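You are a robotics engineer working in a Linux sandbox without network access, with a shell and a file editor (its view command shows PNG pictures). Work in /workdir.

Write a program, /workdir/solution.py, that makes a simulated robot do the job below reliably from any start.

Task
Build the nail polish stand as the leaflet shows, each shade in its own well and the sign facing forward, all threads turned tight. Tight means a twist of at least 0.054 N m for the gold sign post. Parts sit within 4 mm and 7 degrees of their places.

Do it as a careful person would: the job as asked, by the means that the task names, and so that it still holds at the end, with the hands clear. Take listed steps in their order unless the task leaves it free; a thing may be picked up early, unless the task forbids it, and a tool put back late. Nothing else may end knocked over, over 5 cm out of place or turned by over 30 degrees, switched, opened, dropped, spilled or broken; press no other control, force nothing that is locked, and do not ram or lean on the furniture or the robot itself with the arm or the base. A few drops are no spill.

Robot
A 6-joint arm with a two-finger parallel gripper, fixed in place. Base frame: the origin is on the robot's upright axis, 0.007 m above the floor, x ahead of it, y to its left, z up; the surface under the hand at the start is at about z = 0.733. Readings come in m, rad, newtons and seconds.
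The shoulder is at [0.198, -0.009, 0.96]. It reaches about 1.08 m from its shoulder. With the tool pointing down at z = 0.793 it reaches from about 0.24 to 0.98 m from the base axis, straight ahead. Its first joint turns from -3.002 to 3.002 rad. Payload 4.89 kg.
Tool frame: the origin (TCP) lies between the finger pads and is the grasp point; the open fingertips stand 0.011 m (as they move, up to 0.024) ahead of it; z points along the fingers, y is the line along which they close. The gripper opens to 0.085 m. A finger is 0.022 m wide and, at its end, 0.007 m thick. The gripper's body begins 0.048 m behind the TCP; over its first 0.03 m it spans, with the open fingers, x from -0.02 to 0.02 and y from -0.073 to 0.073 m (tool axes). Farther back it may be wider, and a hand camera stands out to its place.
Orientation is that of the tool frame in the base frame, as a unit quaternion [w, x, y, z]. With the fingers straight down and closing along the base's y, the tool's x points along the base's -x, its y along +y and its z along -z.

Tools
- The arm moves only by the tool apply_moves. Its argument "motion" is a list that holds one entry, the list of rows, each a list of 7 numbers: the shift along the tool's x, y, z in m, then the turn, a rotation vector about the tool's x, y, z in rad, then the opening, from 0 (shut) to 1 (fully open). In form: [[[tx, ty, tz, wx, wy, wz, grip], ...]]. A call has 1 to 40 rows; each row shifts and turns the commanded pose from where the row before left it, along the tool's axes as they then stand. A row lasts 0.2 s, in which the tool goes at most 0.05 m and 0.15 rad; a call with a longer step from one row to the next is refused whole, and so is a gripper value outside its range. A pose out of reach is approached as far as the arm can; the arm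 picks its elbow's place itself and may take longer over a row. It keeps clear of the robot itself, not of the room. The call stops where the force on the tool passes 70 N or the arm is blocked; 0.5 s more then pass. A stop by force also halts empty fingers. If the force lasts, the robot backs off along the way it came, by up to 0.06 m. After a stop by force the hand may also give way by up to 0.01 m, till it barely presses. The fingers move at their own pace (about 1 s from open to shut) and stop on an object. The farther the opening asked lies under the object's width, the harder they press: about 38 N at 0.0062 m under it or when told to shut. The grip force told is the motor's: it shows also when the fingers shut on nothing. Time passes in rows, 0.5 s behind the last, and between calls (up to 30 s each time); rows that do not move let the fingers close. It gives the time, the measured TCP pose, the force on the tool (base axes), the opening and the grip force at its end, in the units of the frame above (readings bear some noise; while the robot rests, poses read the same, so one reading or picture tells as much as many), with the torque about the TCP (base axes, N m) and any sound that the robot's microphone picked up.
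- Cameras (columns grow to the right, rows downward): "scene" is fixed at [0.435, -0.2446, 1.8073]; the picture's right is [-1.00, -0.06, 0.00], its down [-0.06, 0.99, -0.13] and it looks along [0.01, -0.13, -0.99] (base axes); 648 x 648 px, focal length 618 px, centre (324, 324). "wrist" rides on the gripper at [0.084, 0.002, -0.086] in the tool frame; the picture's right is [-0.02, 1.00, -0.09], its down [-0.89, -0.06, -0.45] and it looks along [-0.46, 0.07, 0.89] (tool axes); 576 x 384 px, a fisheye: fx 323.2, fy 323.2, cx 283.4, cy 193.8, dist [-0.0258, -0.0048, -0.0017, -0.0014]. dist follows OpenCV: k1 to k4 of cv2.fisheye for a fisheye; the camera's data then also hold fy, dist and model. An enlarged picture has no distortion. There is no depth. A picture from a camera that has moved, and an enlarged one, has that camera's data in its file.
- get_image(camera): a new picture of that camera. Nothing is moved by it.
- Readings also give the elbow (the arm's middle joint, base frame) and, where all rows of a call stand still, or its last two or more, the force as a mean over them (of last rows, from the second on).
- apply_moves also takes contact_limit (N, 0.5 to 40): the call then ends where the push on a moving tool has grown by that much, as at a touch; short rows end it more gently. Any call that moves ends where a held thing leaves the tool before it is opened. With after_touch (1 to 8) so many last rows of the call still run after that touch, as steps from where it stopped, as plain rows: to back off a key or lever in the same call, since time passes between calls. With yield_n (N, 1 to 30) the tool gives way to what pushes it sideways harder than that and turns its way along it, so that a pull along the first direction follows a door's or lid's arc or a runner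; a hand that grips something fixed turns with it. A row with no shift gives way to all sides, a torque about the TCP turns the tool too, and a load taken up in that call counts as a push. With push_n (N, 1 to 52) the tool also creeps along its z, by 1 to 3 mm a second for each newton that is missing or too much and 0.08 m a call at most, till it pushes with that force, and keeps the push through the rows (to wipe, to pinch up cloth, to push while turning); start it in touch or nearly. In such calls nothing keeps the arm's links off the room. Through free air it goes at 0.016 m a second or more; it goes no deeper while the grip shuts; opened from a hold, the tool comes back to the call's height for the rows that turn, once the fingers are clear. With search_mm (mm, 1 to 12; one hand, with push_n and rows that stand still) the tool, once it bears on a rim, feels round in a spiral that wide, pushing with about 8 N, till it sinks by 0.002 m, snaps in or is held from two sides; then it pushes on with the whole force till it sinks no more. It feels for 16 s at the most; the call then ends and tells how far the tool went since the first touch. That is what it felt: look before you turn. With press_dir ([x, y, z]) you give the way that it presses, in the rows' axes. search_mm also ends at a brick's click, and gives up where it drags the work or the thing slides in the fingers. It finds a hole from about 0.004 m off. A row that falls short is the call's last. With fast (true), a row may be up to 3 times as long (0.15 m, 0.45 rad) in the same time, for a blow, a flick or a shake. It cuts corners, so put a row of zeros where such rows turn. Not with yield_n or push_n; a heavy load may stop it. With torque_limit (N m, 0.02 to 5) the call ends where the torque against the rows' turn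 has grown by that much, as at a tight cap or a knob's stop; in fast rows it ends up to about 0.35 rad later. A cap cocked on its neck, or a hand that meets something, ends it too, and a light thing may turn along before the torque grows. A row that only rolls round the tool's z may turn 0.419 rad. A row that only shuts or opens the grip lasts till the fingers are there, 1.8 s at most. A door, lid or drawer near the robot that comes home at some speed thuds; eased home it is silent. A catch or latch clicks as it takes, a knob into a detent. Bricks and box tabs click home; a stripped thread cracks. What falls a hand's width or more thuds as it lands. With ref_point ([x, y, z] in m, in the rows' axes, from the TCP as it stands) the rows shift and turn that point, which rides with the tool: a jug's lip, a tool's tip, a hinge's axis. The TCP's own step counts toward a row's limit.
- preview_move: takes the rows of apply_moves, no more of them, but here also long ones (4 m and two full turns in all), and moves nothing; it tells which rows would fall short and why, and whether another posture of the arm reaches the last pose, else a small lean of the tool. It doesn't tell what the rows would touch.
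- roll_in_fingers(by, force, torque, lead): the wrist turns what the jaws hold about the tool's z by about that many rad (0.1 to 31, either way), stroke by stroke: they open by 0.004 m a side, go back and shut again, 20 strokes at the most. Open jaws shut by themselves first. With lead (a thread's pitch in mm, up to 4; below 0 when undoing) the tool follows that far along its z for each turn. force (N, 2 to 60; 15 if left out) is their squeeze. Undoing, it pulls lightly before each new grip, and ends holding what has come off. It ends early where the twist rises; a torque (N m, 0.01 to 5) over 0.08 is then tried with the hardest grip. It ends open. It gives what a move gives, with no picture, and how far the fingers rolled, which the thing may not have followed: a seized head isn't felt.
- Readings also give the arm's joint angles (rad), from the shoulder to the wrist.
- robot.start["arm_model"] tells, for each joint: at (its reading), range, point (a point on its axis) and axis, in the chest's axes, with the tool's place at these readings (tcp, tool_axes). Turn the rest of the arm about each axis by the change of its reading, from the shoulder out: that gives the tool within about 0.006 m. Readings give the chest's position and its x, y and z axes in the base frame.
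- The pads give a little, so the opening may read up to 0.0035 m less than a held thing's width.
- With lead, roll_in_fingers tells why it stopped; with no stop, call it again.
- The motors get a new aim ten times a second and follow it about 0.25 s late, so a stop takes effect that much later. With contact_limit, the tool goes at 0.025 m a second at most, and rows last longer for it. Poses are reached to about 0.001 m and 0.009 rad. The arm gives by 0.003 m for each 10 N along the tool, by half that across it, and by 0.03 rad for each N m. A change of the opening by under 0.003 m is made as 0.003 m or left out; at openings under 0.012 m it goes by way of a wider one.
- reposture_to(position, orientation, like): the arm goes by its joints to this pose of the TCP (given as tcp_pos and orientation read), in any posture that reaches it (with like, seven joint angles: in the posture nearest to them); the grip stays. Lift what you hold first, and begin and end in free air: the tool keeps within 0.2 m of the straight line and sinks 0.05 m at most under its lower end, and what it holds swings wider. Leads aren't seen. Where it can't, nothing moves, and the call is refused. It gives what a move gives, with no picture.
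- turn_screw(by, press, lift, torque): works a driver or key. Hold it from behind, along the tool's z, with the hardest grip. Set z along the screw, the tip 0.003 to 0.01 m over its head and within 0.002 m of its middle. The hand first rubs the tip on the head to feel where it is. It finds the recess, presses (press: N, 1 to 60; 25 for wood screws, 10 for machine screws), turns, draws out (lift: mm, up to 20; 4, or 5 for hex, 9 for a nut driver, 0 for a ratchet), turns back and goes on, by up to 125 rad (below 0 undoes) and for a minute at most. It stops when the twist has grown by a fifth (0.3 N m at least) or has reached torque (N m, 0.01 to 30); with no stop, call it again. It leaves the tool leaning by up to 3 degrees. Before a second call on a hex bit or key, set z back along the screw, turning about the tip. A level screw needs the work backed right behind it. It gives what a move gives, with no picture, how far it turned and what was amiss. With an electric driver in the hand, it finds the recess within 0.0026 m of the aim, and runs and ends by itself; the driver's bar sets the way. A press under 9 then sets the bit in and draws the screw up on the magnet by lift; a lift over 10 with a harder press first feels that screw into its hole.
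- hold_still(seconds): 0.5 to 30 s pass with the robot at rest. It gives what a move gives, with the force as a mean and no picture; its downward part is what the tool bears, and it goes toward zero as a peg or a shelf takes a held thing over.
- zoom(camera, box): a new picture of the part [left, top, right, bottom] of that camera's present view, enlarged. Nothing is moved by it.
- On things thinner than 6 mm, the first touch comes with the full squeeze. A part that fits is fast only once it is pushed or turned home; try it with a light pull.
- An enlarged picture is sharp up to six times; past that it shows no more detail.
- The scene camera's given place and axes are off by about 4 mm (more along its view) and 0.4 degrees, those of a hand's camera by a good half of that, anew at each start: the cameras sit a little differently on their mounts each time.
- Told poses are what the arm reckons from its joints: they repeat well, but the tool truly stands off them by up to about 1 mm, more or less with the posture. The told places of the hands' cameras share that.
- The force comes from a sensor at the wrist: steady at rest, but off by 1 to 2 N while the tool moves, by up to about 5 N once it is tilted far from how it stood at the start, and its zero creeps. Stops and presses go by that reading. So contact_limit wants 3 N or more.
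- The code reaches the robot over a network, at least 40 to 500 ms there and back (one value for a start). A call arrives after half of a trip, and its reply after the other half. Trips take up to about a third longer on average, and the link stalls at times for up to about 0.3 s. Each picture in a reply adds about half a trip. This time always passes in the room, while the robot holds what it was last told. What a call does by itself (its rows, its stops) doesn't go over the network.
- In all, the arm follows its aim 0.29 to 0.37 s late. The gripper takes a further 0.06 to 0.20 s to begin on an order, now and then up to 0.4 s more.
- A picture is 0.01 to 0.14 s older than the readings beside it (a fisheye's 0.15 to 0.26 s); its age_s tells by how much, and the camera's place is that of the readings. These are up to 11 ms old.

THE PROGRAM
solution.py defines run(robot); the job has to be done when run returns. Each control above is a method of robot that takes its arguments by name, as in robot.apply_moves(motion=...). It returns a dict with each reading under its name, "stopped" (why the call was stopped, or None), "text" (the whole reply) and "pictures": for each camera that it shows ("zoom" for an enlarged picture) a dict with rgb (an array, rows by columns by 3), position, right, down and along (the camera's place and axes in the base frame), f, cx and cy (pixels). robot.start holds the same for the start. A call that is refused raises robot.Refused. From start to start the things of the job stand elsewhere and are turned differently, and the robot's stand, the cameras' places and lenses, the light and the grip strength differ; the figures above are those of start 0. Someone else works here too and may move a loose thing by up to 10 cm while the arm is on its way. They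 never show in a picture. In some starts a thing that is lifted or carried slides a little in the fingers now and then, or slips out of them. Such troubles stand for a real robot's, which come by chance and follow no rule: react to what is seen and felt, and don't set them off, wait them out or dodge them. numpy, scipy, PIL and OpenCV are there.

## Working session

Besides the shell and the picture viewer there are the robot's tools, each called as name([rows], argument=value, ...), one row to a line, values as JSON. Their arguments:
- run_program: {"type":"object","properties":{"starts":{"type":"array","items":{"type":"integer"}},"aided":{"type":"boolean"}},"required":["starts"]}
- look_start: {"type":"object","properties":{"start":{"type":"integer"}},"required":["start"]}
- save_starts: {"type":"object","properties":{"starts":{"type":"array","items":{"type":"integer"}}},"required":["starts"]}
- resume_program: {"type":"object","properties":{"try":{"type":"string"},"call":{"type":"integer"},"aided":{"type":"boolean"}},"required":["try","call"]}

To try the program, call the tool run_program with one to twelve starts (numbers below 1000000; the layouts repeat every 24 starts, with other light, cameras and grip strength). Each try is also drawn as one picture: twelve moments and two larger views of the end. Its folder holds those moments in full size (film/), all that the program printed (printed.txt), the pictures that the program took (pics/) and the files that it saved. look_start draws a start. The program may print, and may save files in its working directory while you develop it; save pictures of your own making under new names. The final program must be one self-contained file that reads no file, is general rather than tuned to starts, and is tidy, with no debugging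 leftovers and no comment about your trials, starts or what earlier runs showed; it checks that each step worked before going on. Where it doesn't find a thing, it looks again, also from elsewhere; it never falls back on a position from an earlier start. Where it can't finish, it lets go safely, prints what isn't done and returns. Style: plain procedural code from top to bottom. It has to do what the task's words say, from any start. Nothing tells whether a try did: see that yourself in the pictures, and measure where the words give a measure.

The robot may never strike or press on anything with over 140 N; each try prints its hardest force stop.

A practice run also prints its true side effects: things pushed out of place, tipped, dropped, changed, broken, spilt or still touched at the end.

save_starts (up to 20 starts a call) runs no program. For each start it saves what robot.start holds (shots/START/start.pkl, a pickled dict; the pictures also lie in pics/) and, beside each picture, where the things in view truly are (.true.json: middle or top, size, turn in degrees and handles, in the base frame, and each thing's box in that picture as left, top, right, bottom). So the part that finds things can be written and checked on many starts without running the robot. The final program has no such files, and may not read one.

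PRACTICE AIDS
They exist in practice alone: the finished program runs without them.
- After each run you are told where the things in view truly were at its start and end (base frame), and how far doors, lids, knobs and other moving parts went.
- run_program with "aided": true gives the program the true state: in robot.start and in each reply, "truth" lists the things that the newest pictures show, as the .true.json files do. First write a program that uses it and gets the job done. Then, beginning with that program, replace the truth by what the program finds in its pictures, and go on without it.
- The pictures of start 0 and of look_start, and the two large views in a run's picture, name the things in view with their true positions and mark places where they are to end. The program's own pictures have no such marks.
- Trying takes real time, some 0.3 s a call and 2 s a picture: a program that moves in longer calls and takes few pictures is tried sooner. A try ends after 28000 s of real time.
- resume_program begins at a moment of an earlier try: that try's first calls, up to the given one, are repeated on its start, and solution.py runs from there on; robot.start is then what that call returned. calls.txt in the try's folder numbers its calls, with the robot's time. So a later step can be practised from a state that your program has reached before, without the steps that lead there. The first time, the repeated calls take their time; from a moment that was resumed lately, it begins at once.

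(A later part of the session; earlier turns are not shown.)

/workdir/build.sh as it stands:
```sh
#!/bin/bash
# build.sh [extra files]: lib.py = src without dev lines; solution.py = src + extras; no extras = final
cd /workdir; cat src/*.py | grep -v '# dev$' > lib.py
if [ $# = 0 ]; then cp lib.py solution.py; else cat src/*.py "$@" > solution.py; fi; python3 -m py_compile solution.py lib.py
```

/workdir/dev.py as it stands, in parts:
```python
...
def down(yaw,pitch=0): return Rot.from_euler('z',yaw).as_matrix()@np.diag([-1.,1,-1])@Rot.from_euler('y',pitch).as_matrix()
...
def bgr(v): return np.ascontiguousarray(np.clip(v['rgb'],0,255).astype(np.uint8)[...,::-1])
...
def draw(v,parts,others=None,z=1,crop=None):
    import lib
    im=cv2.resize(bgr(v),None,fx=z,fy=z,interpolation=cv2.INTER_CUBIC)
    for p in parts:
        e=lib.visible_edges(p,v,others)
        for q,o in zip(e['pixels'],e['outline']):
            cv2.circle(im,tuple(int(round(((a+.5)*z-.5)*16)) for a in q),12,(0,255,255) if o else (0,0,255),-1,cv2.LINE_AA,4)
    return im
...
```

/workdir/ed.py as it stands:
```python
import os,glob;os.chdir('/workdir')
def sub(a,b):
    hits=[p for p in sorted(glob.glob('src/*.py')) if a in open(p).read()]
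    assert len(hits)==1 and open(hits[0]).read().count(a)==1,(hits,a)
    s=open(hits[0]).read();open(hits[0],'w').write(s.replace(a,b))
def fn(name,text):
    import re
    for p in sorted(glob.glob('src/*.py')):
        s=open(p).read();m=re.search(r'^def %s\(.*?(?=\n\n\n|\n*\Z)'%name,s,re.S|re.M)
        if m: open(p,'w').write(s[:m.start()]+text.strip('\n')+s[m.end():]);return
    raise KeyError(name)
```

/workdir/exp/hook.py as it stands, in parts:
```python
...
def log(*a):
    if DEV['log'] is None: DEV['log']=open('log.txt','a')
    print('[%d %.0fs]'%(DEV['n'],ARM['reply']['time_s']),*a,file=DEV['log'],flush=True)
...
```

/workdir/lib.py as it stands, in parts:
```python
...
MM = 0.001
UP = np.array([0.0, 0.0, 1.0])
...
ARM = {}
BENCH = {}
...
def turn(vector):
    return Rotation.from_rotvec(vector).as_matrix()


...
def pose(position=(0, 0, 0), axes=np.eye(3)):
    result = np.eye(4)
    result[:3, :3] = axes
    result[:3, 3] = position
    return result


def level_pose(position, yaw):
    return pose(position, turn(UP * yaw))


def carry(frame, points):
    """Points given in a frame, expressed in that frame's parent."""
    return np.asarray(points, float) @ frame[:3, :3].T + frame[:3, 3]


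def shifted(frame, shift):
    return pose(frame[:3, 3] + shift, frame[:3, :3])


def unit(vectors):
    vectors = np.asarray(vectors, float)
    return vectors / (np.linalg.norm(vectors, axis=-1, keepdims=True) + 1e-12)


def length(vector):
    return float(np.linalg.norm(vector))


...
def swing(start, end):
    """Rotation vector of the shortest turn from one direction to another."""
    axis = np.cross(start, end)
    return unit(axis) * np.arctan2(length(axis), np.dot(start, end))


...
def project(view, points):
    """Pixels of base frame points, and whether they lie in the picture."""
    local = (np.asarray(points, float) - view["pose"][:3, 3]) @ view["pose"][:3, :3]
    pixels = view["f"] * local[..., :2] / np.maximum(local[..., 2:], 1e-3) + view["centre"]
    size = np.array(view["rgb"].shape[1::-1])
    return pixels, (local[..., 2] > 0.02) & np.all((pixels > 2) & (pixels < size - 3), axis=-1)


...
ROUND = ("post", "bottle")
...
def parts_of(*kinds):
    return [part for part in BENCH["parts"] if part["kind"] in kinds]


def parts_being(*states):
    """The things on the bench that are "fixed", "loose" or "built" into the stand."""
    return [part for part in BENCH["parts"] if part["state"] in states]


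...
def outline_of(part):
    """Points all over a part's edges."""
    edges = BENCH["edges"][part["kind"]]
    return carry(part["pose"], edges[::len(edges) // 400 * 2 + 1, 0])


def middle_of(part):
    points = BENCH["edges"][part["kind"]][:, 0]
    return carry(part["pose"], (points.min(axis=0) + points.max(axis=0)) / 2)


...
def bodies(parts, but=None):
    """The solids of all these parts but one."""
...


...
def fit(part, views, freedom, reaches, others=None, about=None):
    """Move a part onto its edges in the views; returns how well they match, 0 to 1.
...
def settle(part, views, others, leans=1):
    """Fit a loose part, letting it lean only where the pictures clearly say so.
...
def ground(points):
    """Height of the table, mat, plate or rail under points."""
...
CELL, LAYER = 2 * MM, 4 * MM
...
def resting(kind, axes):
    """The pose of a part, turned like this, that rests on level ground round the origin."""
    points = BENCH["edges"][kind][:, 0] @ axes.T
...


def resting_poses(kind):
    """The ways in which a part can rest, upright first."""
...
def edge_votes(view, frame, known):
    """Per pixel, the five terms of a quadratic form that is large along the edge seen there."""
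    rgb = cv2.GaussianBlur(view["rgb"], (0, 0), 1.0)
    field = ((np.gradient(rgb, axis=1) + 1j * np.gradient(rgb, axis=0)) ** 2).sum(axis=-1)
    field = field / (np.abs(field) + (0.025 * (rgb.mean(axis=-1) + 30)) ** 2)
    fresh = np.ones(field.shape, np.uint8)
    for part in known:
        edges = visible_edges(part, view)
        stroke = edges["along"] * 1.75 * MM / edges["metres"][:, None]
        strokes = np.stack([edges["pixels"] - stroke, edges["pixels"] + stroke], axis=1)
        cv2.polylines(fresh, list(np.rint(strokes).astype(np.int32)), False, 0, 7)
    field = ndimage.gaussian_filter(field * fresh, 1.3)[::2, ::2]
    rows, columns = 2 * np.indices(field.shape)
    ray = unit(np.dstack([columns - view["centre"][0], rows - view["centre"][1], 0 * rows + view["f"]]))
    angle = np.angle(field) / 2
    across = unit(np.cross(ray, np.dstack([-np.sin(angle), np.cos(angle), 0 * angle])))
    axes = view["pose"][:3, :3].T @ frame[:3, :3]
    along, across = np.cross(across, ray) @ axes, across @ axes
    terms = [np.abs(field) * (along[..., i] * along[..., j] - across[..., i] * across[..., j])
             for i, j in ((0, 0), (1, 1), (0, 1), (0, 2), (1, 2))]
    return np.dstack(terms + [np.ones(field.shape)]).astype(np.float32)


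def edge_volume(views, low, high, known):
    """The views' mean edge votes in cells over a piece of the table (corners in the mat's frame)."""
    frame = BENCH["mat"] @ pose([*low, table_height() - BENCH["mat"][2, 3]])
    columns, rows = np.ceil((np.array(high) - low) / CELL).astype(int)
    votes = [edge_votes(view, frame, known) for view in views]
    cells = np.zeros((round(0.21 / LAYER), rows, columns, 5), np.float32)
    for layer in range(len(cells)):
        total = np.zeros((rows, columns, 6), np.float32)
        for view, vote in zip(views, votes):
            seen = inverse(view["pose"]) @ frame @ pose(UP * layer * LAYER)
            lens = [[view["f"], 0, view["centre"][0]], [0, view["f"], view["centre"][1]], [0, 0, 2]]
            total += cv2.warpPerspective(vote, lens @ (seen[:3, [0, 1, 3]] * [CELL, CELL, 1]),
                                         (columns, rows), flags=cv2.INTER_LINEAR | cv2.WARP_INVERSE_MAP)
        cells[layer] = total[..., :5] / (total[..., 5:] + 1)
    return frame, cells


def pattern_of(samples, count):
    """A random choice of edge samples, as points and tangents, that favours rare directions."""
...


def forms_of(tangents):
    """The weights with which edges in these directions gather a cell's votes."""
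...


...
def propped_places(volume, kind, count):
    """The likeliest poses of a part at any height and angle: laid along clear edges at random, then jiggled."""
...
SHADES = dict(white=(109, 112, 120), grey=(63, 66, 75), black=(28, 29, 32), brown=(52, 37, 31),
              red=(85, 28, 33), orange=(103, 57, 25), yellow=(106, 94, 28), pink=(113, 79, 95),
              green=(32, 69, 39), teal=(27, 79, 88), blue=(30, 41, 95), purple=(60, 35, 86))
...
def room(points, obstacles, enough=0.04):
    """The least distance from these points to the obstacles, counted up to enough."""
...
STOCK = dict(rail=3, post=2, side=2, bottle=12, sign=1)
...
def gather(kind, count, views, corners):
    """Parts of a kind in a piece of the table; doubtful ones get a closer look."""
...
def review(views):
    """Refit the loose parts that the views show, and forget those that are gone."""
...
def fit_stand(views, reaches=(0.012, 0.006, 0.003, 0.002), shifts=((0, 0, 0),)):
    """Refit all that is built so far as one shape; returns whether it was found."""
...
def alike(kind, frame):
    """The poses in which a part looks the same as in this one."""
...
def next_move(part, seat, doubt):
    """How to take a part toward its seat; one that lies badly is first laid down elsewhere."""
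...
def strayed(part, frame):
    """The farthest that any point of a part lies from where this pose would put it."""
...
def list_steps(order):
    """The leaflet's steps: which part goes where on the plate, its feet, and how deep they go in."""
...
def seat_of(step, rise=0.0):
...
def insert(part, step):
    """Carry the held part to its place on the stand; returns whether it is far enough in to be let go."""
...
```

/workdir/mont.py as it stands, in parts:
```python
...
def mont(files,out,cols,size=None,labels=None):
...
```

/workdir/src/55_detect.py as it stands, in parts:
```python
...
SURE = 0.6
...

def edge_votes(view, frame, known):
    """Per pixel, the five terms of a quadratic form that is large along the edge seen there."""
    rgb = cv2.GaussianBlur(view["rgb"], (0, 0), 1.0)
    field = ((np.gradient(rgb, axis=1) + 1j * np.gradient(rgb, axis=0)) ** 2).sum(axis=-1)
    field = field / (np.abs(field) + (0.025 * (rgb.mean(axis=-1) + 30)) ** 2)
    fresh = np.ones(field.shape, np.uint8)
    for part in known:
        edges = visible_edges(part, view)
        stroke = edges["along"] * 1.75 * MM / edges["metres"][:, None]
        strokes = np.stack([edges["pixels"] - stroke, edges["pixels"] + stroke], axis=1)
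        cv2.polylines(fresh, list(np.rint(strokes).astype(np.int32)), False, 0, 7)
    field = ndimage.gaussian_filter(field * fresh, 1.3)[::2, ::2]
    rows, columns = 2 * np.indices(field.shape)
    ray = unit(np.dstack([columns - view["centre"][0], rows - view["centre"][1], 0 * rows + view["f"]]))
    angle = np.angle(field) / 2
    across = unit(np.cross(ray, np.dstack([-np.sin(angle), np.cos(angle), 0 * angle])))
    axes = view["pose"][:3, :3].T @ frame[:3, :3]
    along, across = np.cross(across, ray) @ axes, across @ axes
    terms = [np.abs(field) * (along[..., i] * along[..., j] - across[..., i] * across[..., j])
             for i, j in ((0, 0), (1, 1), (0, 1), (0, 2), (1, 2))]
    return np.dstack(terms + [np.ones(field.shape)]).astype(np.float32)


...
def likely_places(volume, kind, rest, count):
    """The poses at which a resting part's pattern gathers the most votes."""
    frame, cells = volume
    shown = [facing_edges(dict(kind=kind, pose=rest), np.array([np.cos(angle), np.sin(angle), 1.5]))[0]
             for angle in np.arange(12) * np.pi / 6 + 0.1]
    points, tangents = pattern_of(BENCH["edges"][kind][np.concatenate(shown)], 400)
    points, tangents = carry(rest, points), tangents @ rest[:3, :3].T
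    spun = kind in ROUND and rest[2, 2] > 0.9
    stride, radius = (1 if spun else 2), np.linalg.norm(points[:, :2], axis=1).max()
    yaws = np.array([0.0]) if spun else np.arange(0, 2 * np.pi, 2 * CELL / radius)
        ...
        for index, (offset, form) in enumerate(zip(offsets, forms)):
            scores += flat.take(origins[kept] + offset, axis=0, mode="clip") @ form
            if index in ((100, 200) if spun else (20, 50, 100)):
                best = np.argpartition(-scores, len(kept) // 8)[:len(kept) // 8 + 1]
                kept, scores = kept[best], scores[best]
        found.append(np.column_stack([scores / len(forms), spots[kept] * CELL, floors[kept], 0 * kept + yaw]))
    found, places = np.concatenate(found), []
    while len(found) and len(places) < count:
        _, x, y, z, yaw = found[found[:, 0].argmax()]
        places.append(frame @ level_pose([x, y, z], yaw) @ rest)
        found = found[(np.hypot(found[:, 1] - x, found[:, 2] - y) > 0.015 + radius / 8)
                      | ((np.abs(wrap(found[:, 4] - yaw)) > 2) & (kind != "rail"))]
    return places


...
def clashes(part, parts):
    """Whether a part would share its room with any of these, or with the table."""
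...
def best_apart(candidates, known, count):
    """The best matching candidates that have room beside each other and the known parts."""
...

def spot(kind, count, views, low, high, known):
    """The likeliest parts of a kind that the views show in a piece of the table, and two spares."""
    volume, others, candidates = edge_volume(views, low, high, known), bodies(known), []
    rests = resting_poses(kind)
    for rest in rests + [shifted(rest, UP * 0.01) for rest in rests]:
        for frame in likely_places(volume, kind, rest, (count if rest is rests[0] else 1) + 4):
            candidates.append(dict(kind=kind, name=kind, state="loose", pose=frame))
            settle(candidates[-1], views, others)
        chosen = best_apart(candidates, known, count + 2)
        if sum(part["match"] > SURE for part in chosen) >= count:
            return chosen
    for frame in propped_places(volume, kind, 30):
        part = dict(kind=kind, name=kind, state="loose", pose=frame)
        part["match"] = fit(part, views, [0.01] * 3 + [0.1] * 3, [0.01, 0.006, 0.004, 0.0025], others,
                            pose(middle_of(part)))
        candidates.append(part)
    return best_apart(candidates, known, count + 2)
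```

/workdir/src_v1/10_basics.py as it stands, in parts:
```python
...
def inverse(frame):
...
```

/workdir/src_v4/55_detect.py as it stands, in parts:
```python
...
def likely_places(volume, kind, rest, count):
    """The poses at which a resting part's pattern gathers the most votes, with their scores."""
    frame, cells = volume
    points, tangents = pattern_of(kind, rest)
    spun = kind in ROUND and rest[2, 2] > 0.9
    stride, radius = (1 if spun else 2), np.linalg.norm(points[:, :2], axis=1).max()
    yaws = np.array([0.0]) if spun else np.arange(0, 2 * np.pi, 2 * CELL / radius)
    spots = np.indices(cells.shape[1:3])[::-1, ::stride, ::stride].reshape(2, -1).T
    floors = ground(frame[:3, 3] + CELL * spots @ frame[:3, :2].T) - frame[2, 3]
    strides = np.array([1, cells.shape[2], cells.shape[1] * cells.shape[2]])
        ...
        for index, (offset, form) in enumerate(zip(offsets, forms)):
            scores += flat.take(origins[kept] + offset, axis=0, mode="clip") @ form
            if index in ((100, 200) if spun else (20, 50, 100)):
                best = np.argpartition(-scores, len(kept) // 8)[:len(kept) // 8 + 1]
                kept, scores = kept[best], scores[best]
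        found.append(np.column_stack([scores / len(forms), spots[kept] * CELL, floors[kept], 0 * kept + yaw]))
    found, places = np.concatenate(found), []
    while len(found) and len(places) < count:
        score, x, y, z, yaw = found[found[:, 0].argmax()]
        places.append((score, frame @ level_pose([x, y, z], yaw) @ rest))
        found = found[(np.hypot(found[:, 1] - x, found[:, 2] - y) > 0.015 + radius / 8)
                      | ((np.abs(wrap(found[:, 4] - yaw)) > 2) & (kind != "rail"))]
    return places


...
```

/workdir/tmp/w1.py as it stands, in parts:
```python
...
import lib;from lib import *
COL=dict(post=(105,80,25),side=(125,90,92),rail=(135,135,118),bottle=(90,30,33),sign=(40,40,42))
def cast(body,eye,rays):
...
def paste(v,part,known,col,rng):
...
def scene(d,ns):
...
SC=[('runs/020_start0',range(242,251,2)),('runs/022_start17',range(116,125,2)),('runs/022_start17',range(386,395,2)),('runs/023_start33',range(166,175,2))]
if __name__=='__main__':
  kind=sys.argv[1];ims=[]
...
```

View /workdir/tmp/a.png

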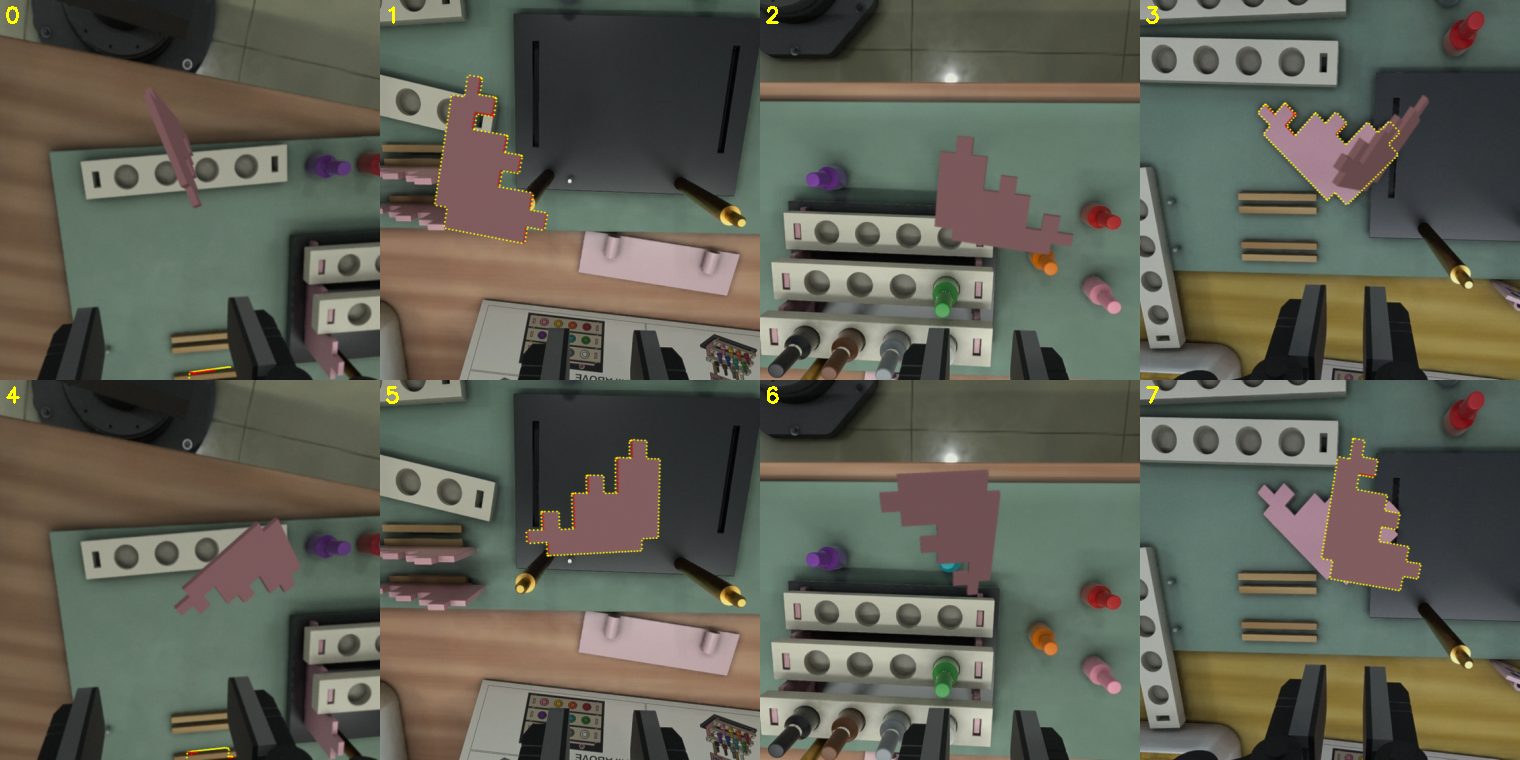

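```bash
cd /workdir && cat > tmp/w2.py <<'EOF'
import sys;sys.path.insert(0,'/workdir');sys.path.insert(0,'/workdir/tmp')
from w1 import *
ims=[]
for sc in SC:
    V,P,c=scene(*sc);frame,cells=edge_volume(V,c-.25,c+.25,P)
    b=ndimage.gaussian_filter(cells,(1.2,1.5,1.5,0));s=np.sqrt((b**2).sum(-1));print(s.max(),np.percentile(s,[50,90,99,99.9]))
    ims.append(cv2.applyColorMap(np.clip(s.max(0)/.3*255,0,255).astype(np.uint8)[::-1],cv2.COLORMAP_JET))
for sc in SC: ims.append(bgr(scene(*sc)[0][2]))
mont(ims,'tmp/b.png',4,380,list(range(len(ims))))
EOF
python3 tmp/w2.py
```

```text
0.9316972 [0.0622 0.2303 0.5247 0.7915]
0.8110064 [0.0494 0.2126 0.4391 0.6522]
0.7265172 [0.0369 0.1745 0.3833 0.5354]
0.91200453 [0.0601 0.2151 0.4732 0.8071]
```

View /workdir/tmp/b.png

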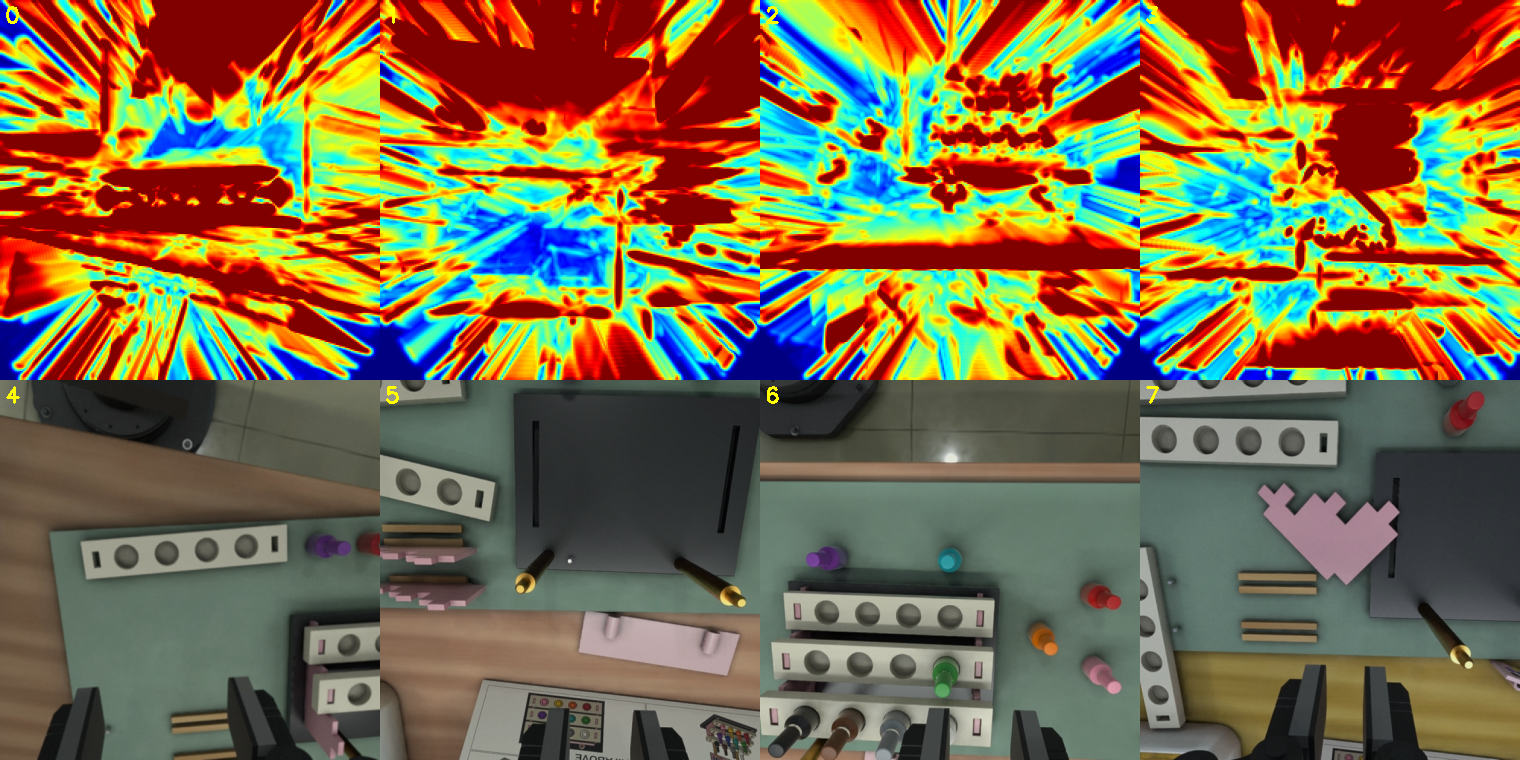

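```bash
cd /workdir && cat > tmp/p6.py <<'EOF'
from ed import *
sub('''    return np.dstack(terms + [np.ones(field.shape)]).astype(np.float32)''','''    free = np.ones(field.shape, np.uint8)
    for box, half, _ in zip(*view["hand"]):
        pixels, seen = project(view, carry(box, np.array(list(product((-1, 1), repeat=3))) * (half + MM)))
        if seen.any():
            cv2.fillConvexPoly(free, cv2.convexHull(np.rint(pixels / 2).astype(np.int32)), 0)
    return (np.dstack(terms + [free]) * free[..., None]).astype(np.float32)''')
sub('total[..., :5] / (total[..., 5:] + 1)','total[..., :5] / np.maximum(total[..., 5:] + 1, 4)')
EOF
PYTHONPATH=. python3 tmp/p6.py; ./build.sh exp/hook.py; export OMP_NUM_THREADS=1 OPENBLAS_NUM_THREADS=1; python3 tmp/w2.py; (python3 tmp/w1.py post 8 > tmp/o1.txt 2>&1 &  python3 tmp/w1.py side 8 > tmp/o2.txt 2>&1; wait); cat tmp/o1.txt tmp/o2.txt
```

```text
0.9316972 [0.0256 0.1851 0.5245 0.7927]
0.8018904 [0.0308 0.1762 0.4062 0.6511]
0.7265172 [0.0194 0.1364 0.3544 0.5354]
0.91200453 [0.028  0.1723 0.448  0.8071]
0 true 0.88 [(0.87, 0), (0.44, 363), (0.41, 289)] 18s
1 true 0.91 [(0.88, 191), (0.35, 268), (0.33, 252)] 1s
2 true 0.88 [(0.49, 177), (0.42, 102), (0.42, 128)] 18s
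3 true 0.86 [(0.86, 0), (0.38, 195), (0.37, 177)] 17s
4 true 0.90 [(0.83, 1), (0.44, 328), (0.39, 157)] 4s
5 true 0.90 [(0.84, 184), (0.35, 238), (0.33, 214)] 1s
6 true 0.86 [(0.53, 18), (0.38, 187), (0.36, 185)] 17s
7 true 0.93 [(0.93, 0), (0.42, 264), (0.4, 302)] 17s
0 true 0.90 [(0.39, 310), (0.32, 163), (0.31, 231)] 23s
1 true 0.92 [(0.39, 274), (0.35, 278), (0.35, 230)] 21s
2 true 0.91 [(0.36, 182)] 23s
3 true 0.91 [(0.65, 181)] 4s
4 true 0.90 [(0.9, 0), (0.32, 333), (0.31, 298)] 22s
5 true 0.88 [(0.88, 0), (0.39, 300)] 8s
6 true 0.79 [(0.36, 199), (0.31, 233)] 23s
7 true 0.90 [(0.9, 0), (0.48, 113)] 4s
```

```bash
cd /workdir && cat > tmp/w3.py <<'EOF'
import sys;sys.path.insert(0,'/workdir');sys.path.insert(0,'/workdir/tmp')
from w1 import *
REAL=dict(post=1,side=3,rail=0,bottle=2,sign=-1)
def case(kind,seed):
    rng=np.random.default_rng(seed);sc=[s for i,s in enumerate(SC) if i!=REAL[kind]];V,P,c=scene(*sc[seed%len(sc)])
    R=Rot.random(random_state=seed).as_matrix()
    if kind in ROUND: R=turn(UP*rng.uniform(0,6))@turn([rng.uniform(.4,2),0,0])
    elif seed%4: R=turn(UP*rng.uniform(0,6))@turn([*rng.normal(size=2)*.3,0])@resting_poses(kind)[(kind!='rail')*(1+seed%2)][:3,:3]
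    part=dict(kind=kind,pose=pose(carry(BENCH['mat'],[*(c+rng.uniform(-.07,.07,2)),-.04]))@resting(kind,R))
    while room(carry(part['pose'],BENCH['edges'][kind][:,0]),bodies(P))<0: part['pose']=shifted(part['pose'],UP*.002)
    col=COL[kind] if kind!='bottle' else list(SHADES.values())[seed%12]
    return [paste(v,part,P,col,rng) for v in V],P,c,part
if __name__=='__main__':
  for kind in sys.argv[1:]:
   for seed in range(6):
    V,P,c,part=case(kind,seed);vol=frame,cells=edge_volume(V,c-.25,c+.25,P)
    pts,tg=pattern_of(BENCH['edges'][kind],120);b=ndimage.gaussian_filter(cells,(1.2,1.5,1.5,0))
    def votes(F,f):
        F=inverse(frame)@F;i=np.ravel_multi_index(np.rint(carry(F,pts)/[CELL,CELL,LAYER]).astype(int).T[::-1],f.shape[:3],mode='clip');return (f.reshape(-1,5)[i]*forms_of(tg@F[:3,:3].T)).sum(1)
    top=propped_places(vol,kind,30)
    print(kind,seed,'true',np.percentile(votes(part['pose'],cells),[10,25,50,75]).round(2),np.percentile(votes(part['pose'],b),[10,25,50,75]).round(2),'%.2f'%np.tanh(votes(part['pose'],cells)/.15).mean(),'top',np.percentile(votes(top[0],cells),[10,25,50,75]).round(2),[round(float(np.tanh(votes(t,cells)/.15).mean()),2) for t in top[::9]],round(min(strayed(part,t) for t in top)*1000),flush=True)
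EOF
export OMP_NUM_THREADS=1 OPENBLAS_NUM_THREADS=1; (python3 tmp/w3.py post bottle > tmp/o1.txt 2>&1 &  python3 tmp/w3.py side rail > tmp/o2.txt 2>&1; wait); cat tmp/o1.txt tmp/o2.txt
```

```text
post 0 true [-0.05  0.16  0.39  0.58] [-0.11 -0.01  0.27  0.41] 0.69 top [-0.01  0.1   0.23  0.36] [0.67, 0.61, 0.57, 0.53] 16
post 1 true [-0.12  0.06  0.26  0.4 ] [-0.17 -0.    0.15  0.3 ] 0.55 top [-0.03  0.06  0.23  0.48] [0.64, 0.6, 0.56, 0.55] 44
post 2 true [0.07 0.13 0.21 0.36] [-0.05  0.04  0.11  0.19] 0.78 top [0.03 0.19 0.29 0.4 ] [0.75, 0.59, 0.54, 0.5] 61
post 3 true [0.02 0.16 0.35 0.53] [-0.17  0.01  0.16  0.35] 0.73 top [-0.02  0.13  0.25  0.36] [0.68, 0.59, 0.55, 0.53] 33
post 4 true [-0.05  0.09  0.35  0.59] [-0.1   0.    0.28  0.4 ] 0.62 top [0.02 0.09 0.23 0.4 ] [0.7, 0.6, 0.55, 0.52] 32
post 5 true [-0.16  0.1   0.32  0.57] [-0.16 -0.02  0.24  0.42] 0.58 top [0.03 0.12 0.26 0.32] [0.71, 0.62, 0.55, 0.53] 12
bottle 0 true [-0.09  0.09  0.31  0.46] [-0.09  0.03  0.13  0.26] 0.65 top [-0.    0.09  0.31  0.46] [0.67, 0.51, 0.48, 0.46] 1
bottle 1 true [-0.05  0.01  0.21  0.43] [-0.09 -0.03  0.11  0.29] 0.49 top [-0.1   0.1   0.23  0.32] [0.62, 0.5, 0.47, 0.43] 8
bottle 2 true [0.01 0.08 0.28 0.49] [-0.02  0.06  0.16  0.23] 0.70 top [0.02 0.11 0.23 0.39] [0.73, 0.53, 0.47, 0.44] 1
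bottle 3 true [-0.01  0.1   0.25  0.47] [-0.04  0.02  0.12  0.23] 0.71 top [-0.41  0.16  0.32  0.39] [0.57, 0.5, 0.48, 0.45] 13
bottle 4 true [-0.07  0.05  0.18  0.28] [-0.05  0.    0.07  0.18] 0.55 top [-0.02  0.07  0.17  0.3 ] [0.62, 0.53, 0.46, 0.43] 5
bottle 5 true [-0.22  0.07  0.21  0.49] [-0.14 -0.01  0.13  0.37] 0.51 top [-0.04  0.1   0.23  0.42] [0.64, 0.52, 0.49, 0.46] 12
side 0 true [-0.14  0.01  0.15  0.32] [-0.14 -0.03  0.04  0.12] 0.47 top [-0.23 -0.    0.21  0.32] [0.49, 0.45, 0.43, 0.41] 48
side 1 true [0.   0.05 0.16 0.38] [-0.01  0.    0.05  0.12] 0.61 top [-0.    0.01  0.19  0.27] [0.55, 0.49, 0.43, 0.39] 188
side 2 true [-0.02  0.02  0.23  0.48] [-0.02 -0.01  0.05  0.16] 0.55 top [-0.07  0.01  0.14  0.27] [0.45, 0.4, 0.37, 0.35] 143
side 3 true [-0.05  0.09  0.19  0.34] [-0.07 -0.03  0.05  0.1 ] 0.61 top [-0.39  0.02  0.18  0.39] [0.51, 0.45, 0.42, 0.4] 128
side 4 true [-0.04  0.07  0.21  0.33] [-0.08 -0.02  0.04  0.12] 0.59 top [-0.    0.02  0.19  0.25] [0.56, 0.49, 0.41, 0.39] 212
side 5 true [0.03 0.09 0.27 0.51] [-0.02  0.01  0.08  0.19] 0.71 top [-0.02  0.02  0.11  0.22] [0.49, 0.42, 0.39, 0.37] 54
rail 0 true [0.02 0.14 0.22 0.39] [-0.    0.04  0.11  0.16] 0.74 top [0.07 0.12 0.24 0.32] [0.77, 0.61, 0.56, 0.53] 5
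rail 1 true [0.09 0.22 0.52 0.59] [0.02 0.13 0.23 0.27] 0.86 top [0.13 0.23 0.44 0.54] [0.9, 0.64, 0.59, 0.57] 5
rail 2 true [0.03 0.19 0.43 0.59] [0.01 0.1  0.21 0.26] 0.83 top [0.07 0.16 0.34 0.51] [0.84, 0.61, 0.57, 0.53] 123
rail 3 true [0.03 0.1  0.31 0.48] [-0.02  0.04  0.1   0.2 ] 0.74 top [0.07 0.13 0.25 0.39] [0.79, 0.63, 0.58, 0.54] 20
rail 4 true [0.   0.1  0.23 0.34] [-0.02  0.04  0.08  0.13] 0.68 top [-0.    0.07  0.22  0.31] [0.66, 0.58, 0.55, 0.51] 261
rail 5 true [0.07 0.22 0.48 0.58] [0.04 0.09 0.19 0.25] 0.84 top [0.08 0.18 0.39 0.52] [0.84, 0.63, 0.58, 0.54] 4
```

```bash
cd /workdir && cat > tmp/p7.py <<'EOF'
from ed import *
import re
p='src/55_detect.py';s=open(p).read();s=re.sub(r'def propped_places.*?\n\n\n','',s,flags=re.S);open(p,'w').write(s)
sub('''def edge_votes(''','''def propped_poses(kind):
    """The ways in which a part can be left on top of others, or propped on them with its lowest point down."""
    points = BENCH["edges"][kind][:, 0]
    arms = points[::9] - middle_of(dict(kind=kind, pose=np.eye(4)))
    ups = unit(np.random.default_rng(0).normal(size=(3000, 3)))
    if kind in ROUND:
        ups = unit(np.column_stack([0 * ups[:, 0], np.abs(ups[:, 1]), ups[:, 2]]))
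    poses = [shifted(rest, UP * lift) for rest in resting_poses(kind) for lift in np.arange(-0.01, 0.17, 0.01)]
    while len(ups):
        axes = turn(swing(ups[0], UP))
        foot = axes @ points[(points @ ups[0]).argmin()]
        poses += [pose(UP * lift - foot, axes) for lift in ((-0.01, 0, 0.01, 0.02) if kind in ROUND else (0,))]
        ups = ups[np.abs((ups - ups[0]) @ arms.T).max(axis=1) > 8 * MM]
    return poses


def edge_votes(''')
sub('''gathers the most votes."""''','''gathers the most votes, with their scores."""''')
sub('''        _, x, y, z, yaw = found[found[:, 0].argmax()]
        places.append(frame @ level_pose([x, y, z], yaw) @ rest)''','''        score, x, y, z, yaw = found[found[:, 0].argmax()]
        places.append(dict(kind=kind, name=kind, state="loose", score=score,
                           pose=frame @ level_pose([x, y, z], yaw) @ rest))''')
sub('"""The poses at which a resting part\'s pattern gathers the most votes, with their scores."""','"""Candidates for a part that rests like this, where its pattern gathers the most votes."""')
fn('spot','''
def spot(kind, count, views, low, high, known):
    """The likeliest parts of a kind that the views show in a piece of the table, and two spares."""
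    volume, others, candidates = edge_volume(views, low, high, known), bodies(known), []
    rests = resting_poses(kind)
    for rest in rests + [shifted(rest, UP * 0.01) for rest in rests]:
        for part in likely_places(volume, kind, rest, (count if rest is rests[0] else 1) + 4):
            settle(part, views, others)
            candidates.append(part)
        chosen = best_apart(candidates, known, count + 2)
        if sum(part["match"] > SURE for part in chosen) >= count:
            return chosen
    propped = [part for rest in propped_poses(kind) for part in likely_places(volume, kind, rest, 3)
               if not clashes(part, known)]
    tried = []
    for part in sorted(propped, key=lambda part: -part["score"]):
        middle = middle_of(part)
        if len(tried) < 60 and sum(length(middle - other) < 0.04 for other in tried) < 6:
            tried.append(middle)
            part["match"] = fit(part, views, [0.01] * 3 + [0.15] * 3, [0.012, 0.008, 0.005, 0.003, 0.0025],
                                others, pose(middle))
            candidates.append(part)
    return best_apart(candidates, known, count + 2)
''')
EOF
PYTHONPATH=. python3 tmp/p7.py; ./build.sh exp/hook.py
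cat > tmp/w3.py <<'EOF'
import sys;sys.path.insert(0,'/workdir');sys.path.insert(0,'/workdir/tmp')
from w1 import *
REAL=dict(post=1,side=3,rail=0,bottle=2,sign=-1)
def case(kind,seed):
    rng=np.random.default_rng(seed);sc=[s for i,s in enumerate(SC) if i!=REAL[kind]];V,P,c=scene(*sc[seed%len(sc)])
    while True:
        R=Rot.random(random_state=rng).as_matrix()
        if kind in ROUND: R=turn(UP*rng.uniform(0,6))@turn([rng.uniform(.4,2),0,0])
        else: R=turn(UP*rng.uniform(0,6))@turn([*rng.normal(size=2)*.35,0])@resting_poses(kind)[(kind!='rail')*(seed%3)][:3,:3]
        part=dict(kind=kind,pose=pose(carry(BENCH['mat'],[*(c+rng.uniform(-.09,.09,2)),-.04]))@resting(kind,R))
        while room(carry(part['pose'],BENCH['edges'][kind][:,0]),bodies(P))<0: part['pose']=shifted(part['pose'],UP*.002)
        o=outline_of(part);f=o[[o[:,2].argmin()]]
        if f[0,2]-ground(f)[0]<.005 and not clashes(part,P): break
    col=COL[kind] if kind!='bottle' else list(SHADES.values())[seed%12]
    return [paste(v,part,P,col,rng) for v in V],P,c,part
if __name__=='__main__':
  for kind in sys.argv[2:]:
   for seed in range(int(sys.argv[1])):
    V,P,c,part=case(kind,seed);t=time.time()
    tr=dict(part);q=fit(tr,V,[.001]*3+[.01]*3,[.0025],bodies(P))
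    out=spot(kind,1,V,c-.25,c+.25,P)
    def err(p): return min(strayed(p,f) for f in alike(kind,part['pose'])[:2])
    print(kind,seed,len(propped_poses(kind)),'true %.2f'%q,[(round(p['match'],2),round(err(p)*1000)) for p in out],'%.0fs'%(time.time()-t),flush=True)
EOF
sed -i 's/sign=(40,40,42)/sign=(140,110,120)/' tmp/w1.py
export OMP_NUM_THREADS=1 OPENBLAS_NUM_THREADS=1; (timeout 560 python3 tmp/w3.py 5 post bottle > tmp/o1.txt 2>&1 &  timeout 560 python3 tmp/w3.py 3 side rail > tmp/o2.txt 2>&1; wait); cat tmp/o1.txt tmp/o2.txt
```

```text
post 0 108 true 0.90 [(0.9, 0), (0.47, 160), (0.46, 233)] 80s
post 1 108 true 0.91 [(0.91, 0)] 2s
post 2 108 true 0.85 [(0.85, 0), (0.37, 215), (0.35, 198)] 4s
post 3 108 true 0.89 [(0.9, 0), (0.47, 336), (0.43, 193)] 68s
post 4 108 true 0.87 [(0.88, 0), (0.38, 171), (0.37, 176)] 60s
bottle 0 72 true 0.75 [(0.75, 1), (0.54, 112), (0.52, 96)] 2s
bottle 1 72 true 0.85 [(0.85, 1), (0.39, 106)] 1s
bottle 2 72 true 0.82 [(0.81, 1), (0.33, 134)] 2s
bottle 3 72 true 0.87 [(0.87, 1), (0.53, 86), (0.52, 87)] 2s
bottle 4 72 true 0.84 [(0.85, 0), (0.55, 358), (0.54, 368)] 18s
side 0 282 true 0.88 [(0.88, 0), (0.4, 236), (0.38, 124)] 215s
side 1 285 true 0.77 [(0.77, 0), (0.42, 235), (0.41, 221)] 174s
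side 2 285 true 0.92 [(0.93, 0), (0.34, 267)] 4s
```

```bash
cd /workdir && cat > tmp/p8.py <<'EOF'
from ed import *
sub('''                                others, pose(middle))
            candidates.append(part)
''','''                                others, pose(middle))
            candidates += [part] * (part["match"] > SURE)
''')
EOF
PYTHONPATH=. python3 tmp/p8.py; ./build.sh exp/hook.py
cat > tmp/w4.py <<'EOF'
import sys;sys.path.insert(0,'/workdir');sys.path.insert(0,'/workdir/tmp')
from w1 import *
V,P,c=scene('runs/024_start29',range(136,145,2));review(V);print([p['kind'] for p in BENCH['parts']].count('side'))
lib.close_views=lambda p:[]
for kind in('post','side'):
    n=STOCK[kind]-len(parts_of(kind))
    if n: f=gather(kind,n,V,np.array([c-.25,c+.25]));BENCH['parts']+=f;print(kind,[(round(p['match'],2),p['pose'][2,:3].round(2)) for p in f])
print([(round(p['match'],2),p['pose'][2,:3].round(2)) for p in parts_of('side')])
mont([draw(v,parts_of('post','side')) for v in V[:3]],'tmp/a.png',3,500,[0,1,2])
st=list_steps(list(SHADES));ARM['held']=None
pl=next_move(parts_of('post')[-1],seat_of(st[1]),0);print({k:pl.get(k) for k in('total','cost','open','final')})
EOF
export OMP_NUM_THREADS=1 OPENBLAS_NUM_THREADS=1; (timeout 560 python3 tmp/w3.py 3 rail > tmp/o1.txt 2>&1 &  (python3 tmp/w4.py; timeout 450 python3 tmp/w3.py 3 sign) > tmp/o2.txt 2>&1; wait); cat tmp/o1.txt tmp/o2.txt
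```

```text
rail 0 323 true 0.96 [(0.96, 0)] 305s
1
post [(0.82, array([0.  , 0.81, 0.58]))]
side [(0.8, array([-0.19, -0.  ,  0.98]))]
[(0.59, array([ 0.15, -0.  ,  0.99])), (0.8, array([-0.19, -0.  ,  0.98]))]
{'total': np.float64(1.1213881963207684), 'cost': np.float64(1.0166666666666666), 'open': np.float64(0.029402038960379337), 'final': True}
sign 0 360 true 0.82 [(0.82, 0), (0.49, 203), (0.37, 228)] 279s
sign 1 366 true 0.86 [(0.82, 64)] 4s
sign 2 366 true 0.92 [(0.92, 0)] 5s
```

View /workdir/tmp/a.png

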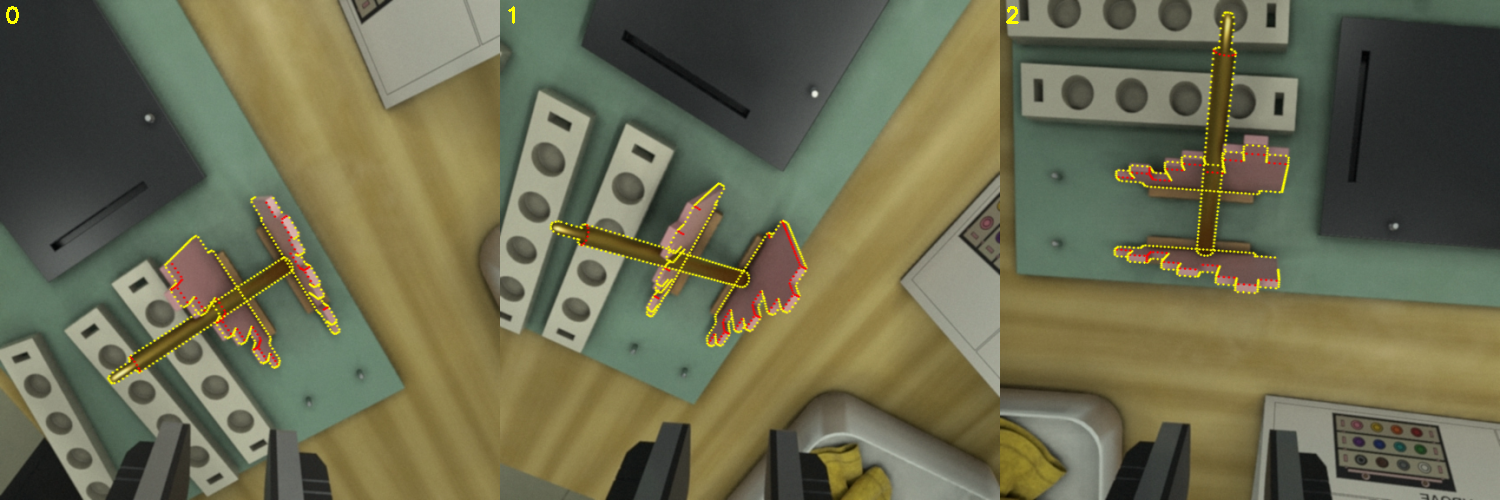

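```bash
cd /workdir && grep -B3 "FIND AGAIN" runs/020_start4/log.txt | cut -c1-150; cat > tmp/w5.py <<'EOF'
import sys;sys.path.insert(0,'/workdir');sys.path.insert(0,'/workdir/tmp')
from w1 import *
for d,ns in [('runs/022_start17',range(386,395,2)),('runs/023_start33',range(520,529,2)),('runs/022_start17',range(247,256,2))]+[('runs/020_start4',[n for n in range(a,a+11) if os.path.exists(f'runs/020_start4/views/{n}.pkl')][-5:]) for a in [int(l[1:].split()[0]) for l in open('runs/020_start4/log.txt') if 'FIND AGAIN' in l]]:
    V,P,c=scene(d,ns);fit_stand(V);out=[]
    for st in list_steps(list(SHADES)):
        kind=st['name'].split()[-1];m=[p for p in parts_being('built') if p['kind']==kind and length(p['pose'][:3,3]-seat_of(st)[:3,3])<.004]
        p=m[0] if m else dict(kind=kind,pose=seat_of(st));q=dict(p)
        sh=[v for v in V if project(v,outline_of(p))[1].mean()>.8]
        k=fit(q,V,[.002]*3+[.03]*3,(.006,.003,.002),bodies(P,p),pose(middle_of(p)))
        out.append('%s%s %.2f/%d/%d'%('' if m else 'NO',kind[:2],k,strayed(q,p['pose'])*1000,len(sh)))
    print(d,' '.join(out))
EOF
export OMP_NUM_THREADS=1 OPENBLAS_NUM_THREADS=1; python3 tmp/w5.py
```

```text
[224 640s]     gaps [14.5 13.7]
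[228 652s]   hold 228 0.89 [ -0.2   -0.06   0.24   2.6  -35.9    0.7 ] 0.0061
[230 657s]     pressed [-0.26 -1.03 -0.14 -5.7  -4.4  -3.8 ] [-0.2, -0.5, 1.0] True
[232 663s] FIND AGAIN side [229.4  87.7 -15.3]
--
[323 793s]     gaps [13.  12.7]
[327 805s]   hold 327 0.87 [  0.39  -0.01  -0.06   1.5  -11.4    1.1 ] 0.0061
[329 810s]     pressed [-0.46 -0.19 -0.22 -3.3   7.1   6.7 ] [-0.4, 0.2, 0.7] True
[331 815s] FIND AGAIN side [228.9  87.8 -15.1]
--
[404 970s] STEP middle rail 0 [252.8 -81.4 -15.1] True cost 0.15 total 0.44 spare 0.009 
[406 978s]   glance rail 406 0.95 [ 0.25 -0.24  0.   -0.    0.    1.  ]
[407 982s]   touched [ -1.34   0.64 -11.49  -3.2   -4.2    1.1 ] [0.2, -0.7, 1.2]
[409 988s] FIND AGAIN rail [252.5 -81.2 -15.1]
--
[716 1582s]   glance sign 716 0.78 [ -0.12  -2.99   1.23 -31.    -2.4    5.3 ]
[722 1599s]   stand 718 0.81 [ 0.18  0.03  0.02  0.   -0.   -0.5 ]
[722 1599s]   glance sign 718 0.91 [-0.16  0.52  1.56 59.2  -3.1   0.7 ]
[722 1599s] FIND AGAIN sign [  0.   72.9 155.7]
runs/022_start17 po 0.86/0/1 po 0.10/0/0 si 0.76/1/5 si 0.64/1/2 ra 0.93/0/5 ra 0.91/0/4 ra 0.90/0/2 bo 0.80/1/4 bo 0.78/0/4 bo 0.75/0/2 bo 0.74/1/1 bo 0.81/0/5 NObo 0.35/1/5 NObo 0.35/2/5 NObo 0.35/0/3 NObo 0.34/1/5 NObo 0.42/2/5 NObo 0.36/2/5 NObo 0.37/2/5 NOsi 0.25/2/0
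runs/023_start33 po 0.89/0/5 po 0.85/0/1 si 0.83/0/2 si 0.77/2/0 ra 0.84/0/0 ra 0.82/0/0 ra 0.94/1/0 bo 0.84/0/3 bo 0.81/0/2 bo 0.00/0/0 bo 0.00/0/0 bo 0.64/0/1 bo 0.00/0/1 bo 0.00/0/0 bo 0.00/0/0 bo 0.67/1/1 bo 0.00/0/1 bo 0.00/0/0 bo 0.00/0/0 NOsi 0.45/1/0
runs/022_start17 po 0.00/0/0 po 0.87/1/0 si 0.24/0/0 si 0.86/0/4 ra 0.89/1/1 ra 0.94/0/0 NOra 0.33/4/0 NObo 0.00/0/0 NObo 0.00/0/0 NObo 0.19/0/0 NObo 0.17/3/1 NObo 0.00/0/0 NObo 0.13/0/0 NObo 0.30/1/1 NObo 0.32/2/2 NObo 0.00/0/0 NObo 0.00/0/1 NObo 0.37/0/2 NObo 0.30/1/2 NOsi 0.00/0/0
runs/020_start4 po 0.00/0/0 po 0.91/0/3 NOsi 0.23/4/0 NOsi 0.35/3/2 NOra 0.34/3/0 NOra 0.32/0/0 NOra 0.31/1/0 NObo 0.00/0/0 NObo 0.00/0/0 NObo 0.33/0/0 NObo 0.40/1/1 NObo 0.00/0/0 NObo 0.30/0/0 NObo 0.26/1/1 NObo 0.32/0/1 NObo 0.00/0/0 NObo 0.00/0/0 NObo 0.21/0/0 NObo 0.33/0/0 NOsi 0.44/1/0
runs/020_start4 po 0.00/0/0 po 0.90/0/3 NOsi 0.26/4/0 NOsi 0.35/2/2 NOra 0.35/1/0 NOra 0.32/0/0 NOra 0.29/0/0 NObo 0.00/0/0 NObo 0.00/0/0 NObo 0.33/0/0 NObo 0.36/2/2 NObo 0.00/0/0 NObo 0.24/0/0 NObo 0.32/2/1 NObo 0.34/0/1 NObo 0.00/0/0 NObo 0.00/0/0 NObo 0.20/0/0 NObo 0.29/1/0 NOsi 0.44/2/0
runs/020_start4 po 0.00/0/0 po 0.00/0/0 si 0.00/0/0 si 0.83/0/2 ra 0.85/0/0 NOra 0.00/0/0 NOra 0.00/0/0 NObo 0.00/0/0 NObo 0.00/0/0 NObo 0.00/0/0 NObo 0.00/0/0 NObo 0.00/0/0 NObo 0.00/0/0 NObo 0.00/0/0 NObo 0.26/2/0 NObo 0.00/0/0 NObo 0.00/0/1 NObo 0.00/0/1 NObo 0.28/0/3 NOsi 0.00/0/0
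runs/020_start4 po 0.66/0/5 po 0.61/0/5 si 0.68/1/5 si 0.76/1/5 ra 0.87/0/5 ra 0.86/1/5 ra 0.79/0/5 bo 0.67/1/5 bo 0.59/1/5 bo 0.60/1/5 bo 0.58/1/5 bo 0.82/1/5 bo 0.74/1/5 bo 0.79/1/5 bo 0.78/1/5 bo 0.85/2/5 bo 0.86/1/5 bo 0.87/1/5 bo 0.81/0/5 NOsi 0.89/2/5
```

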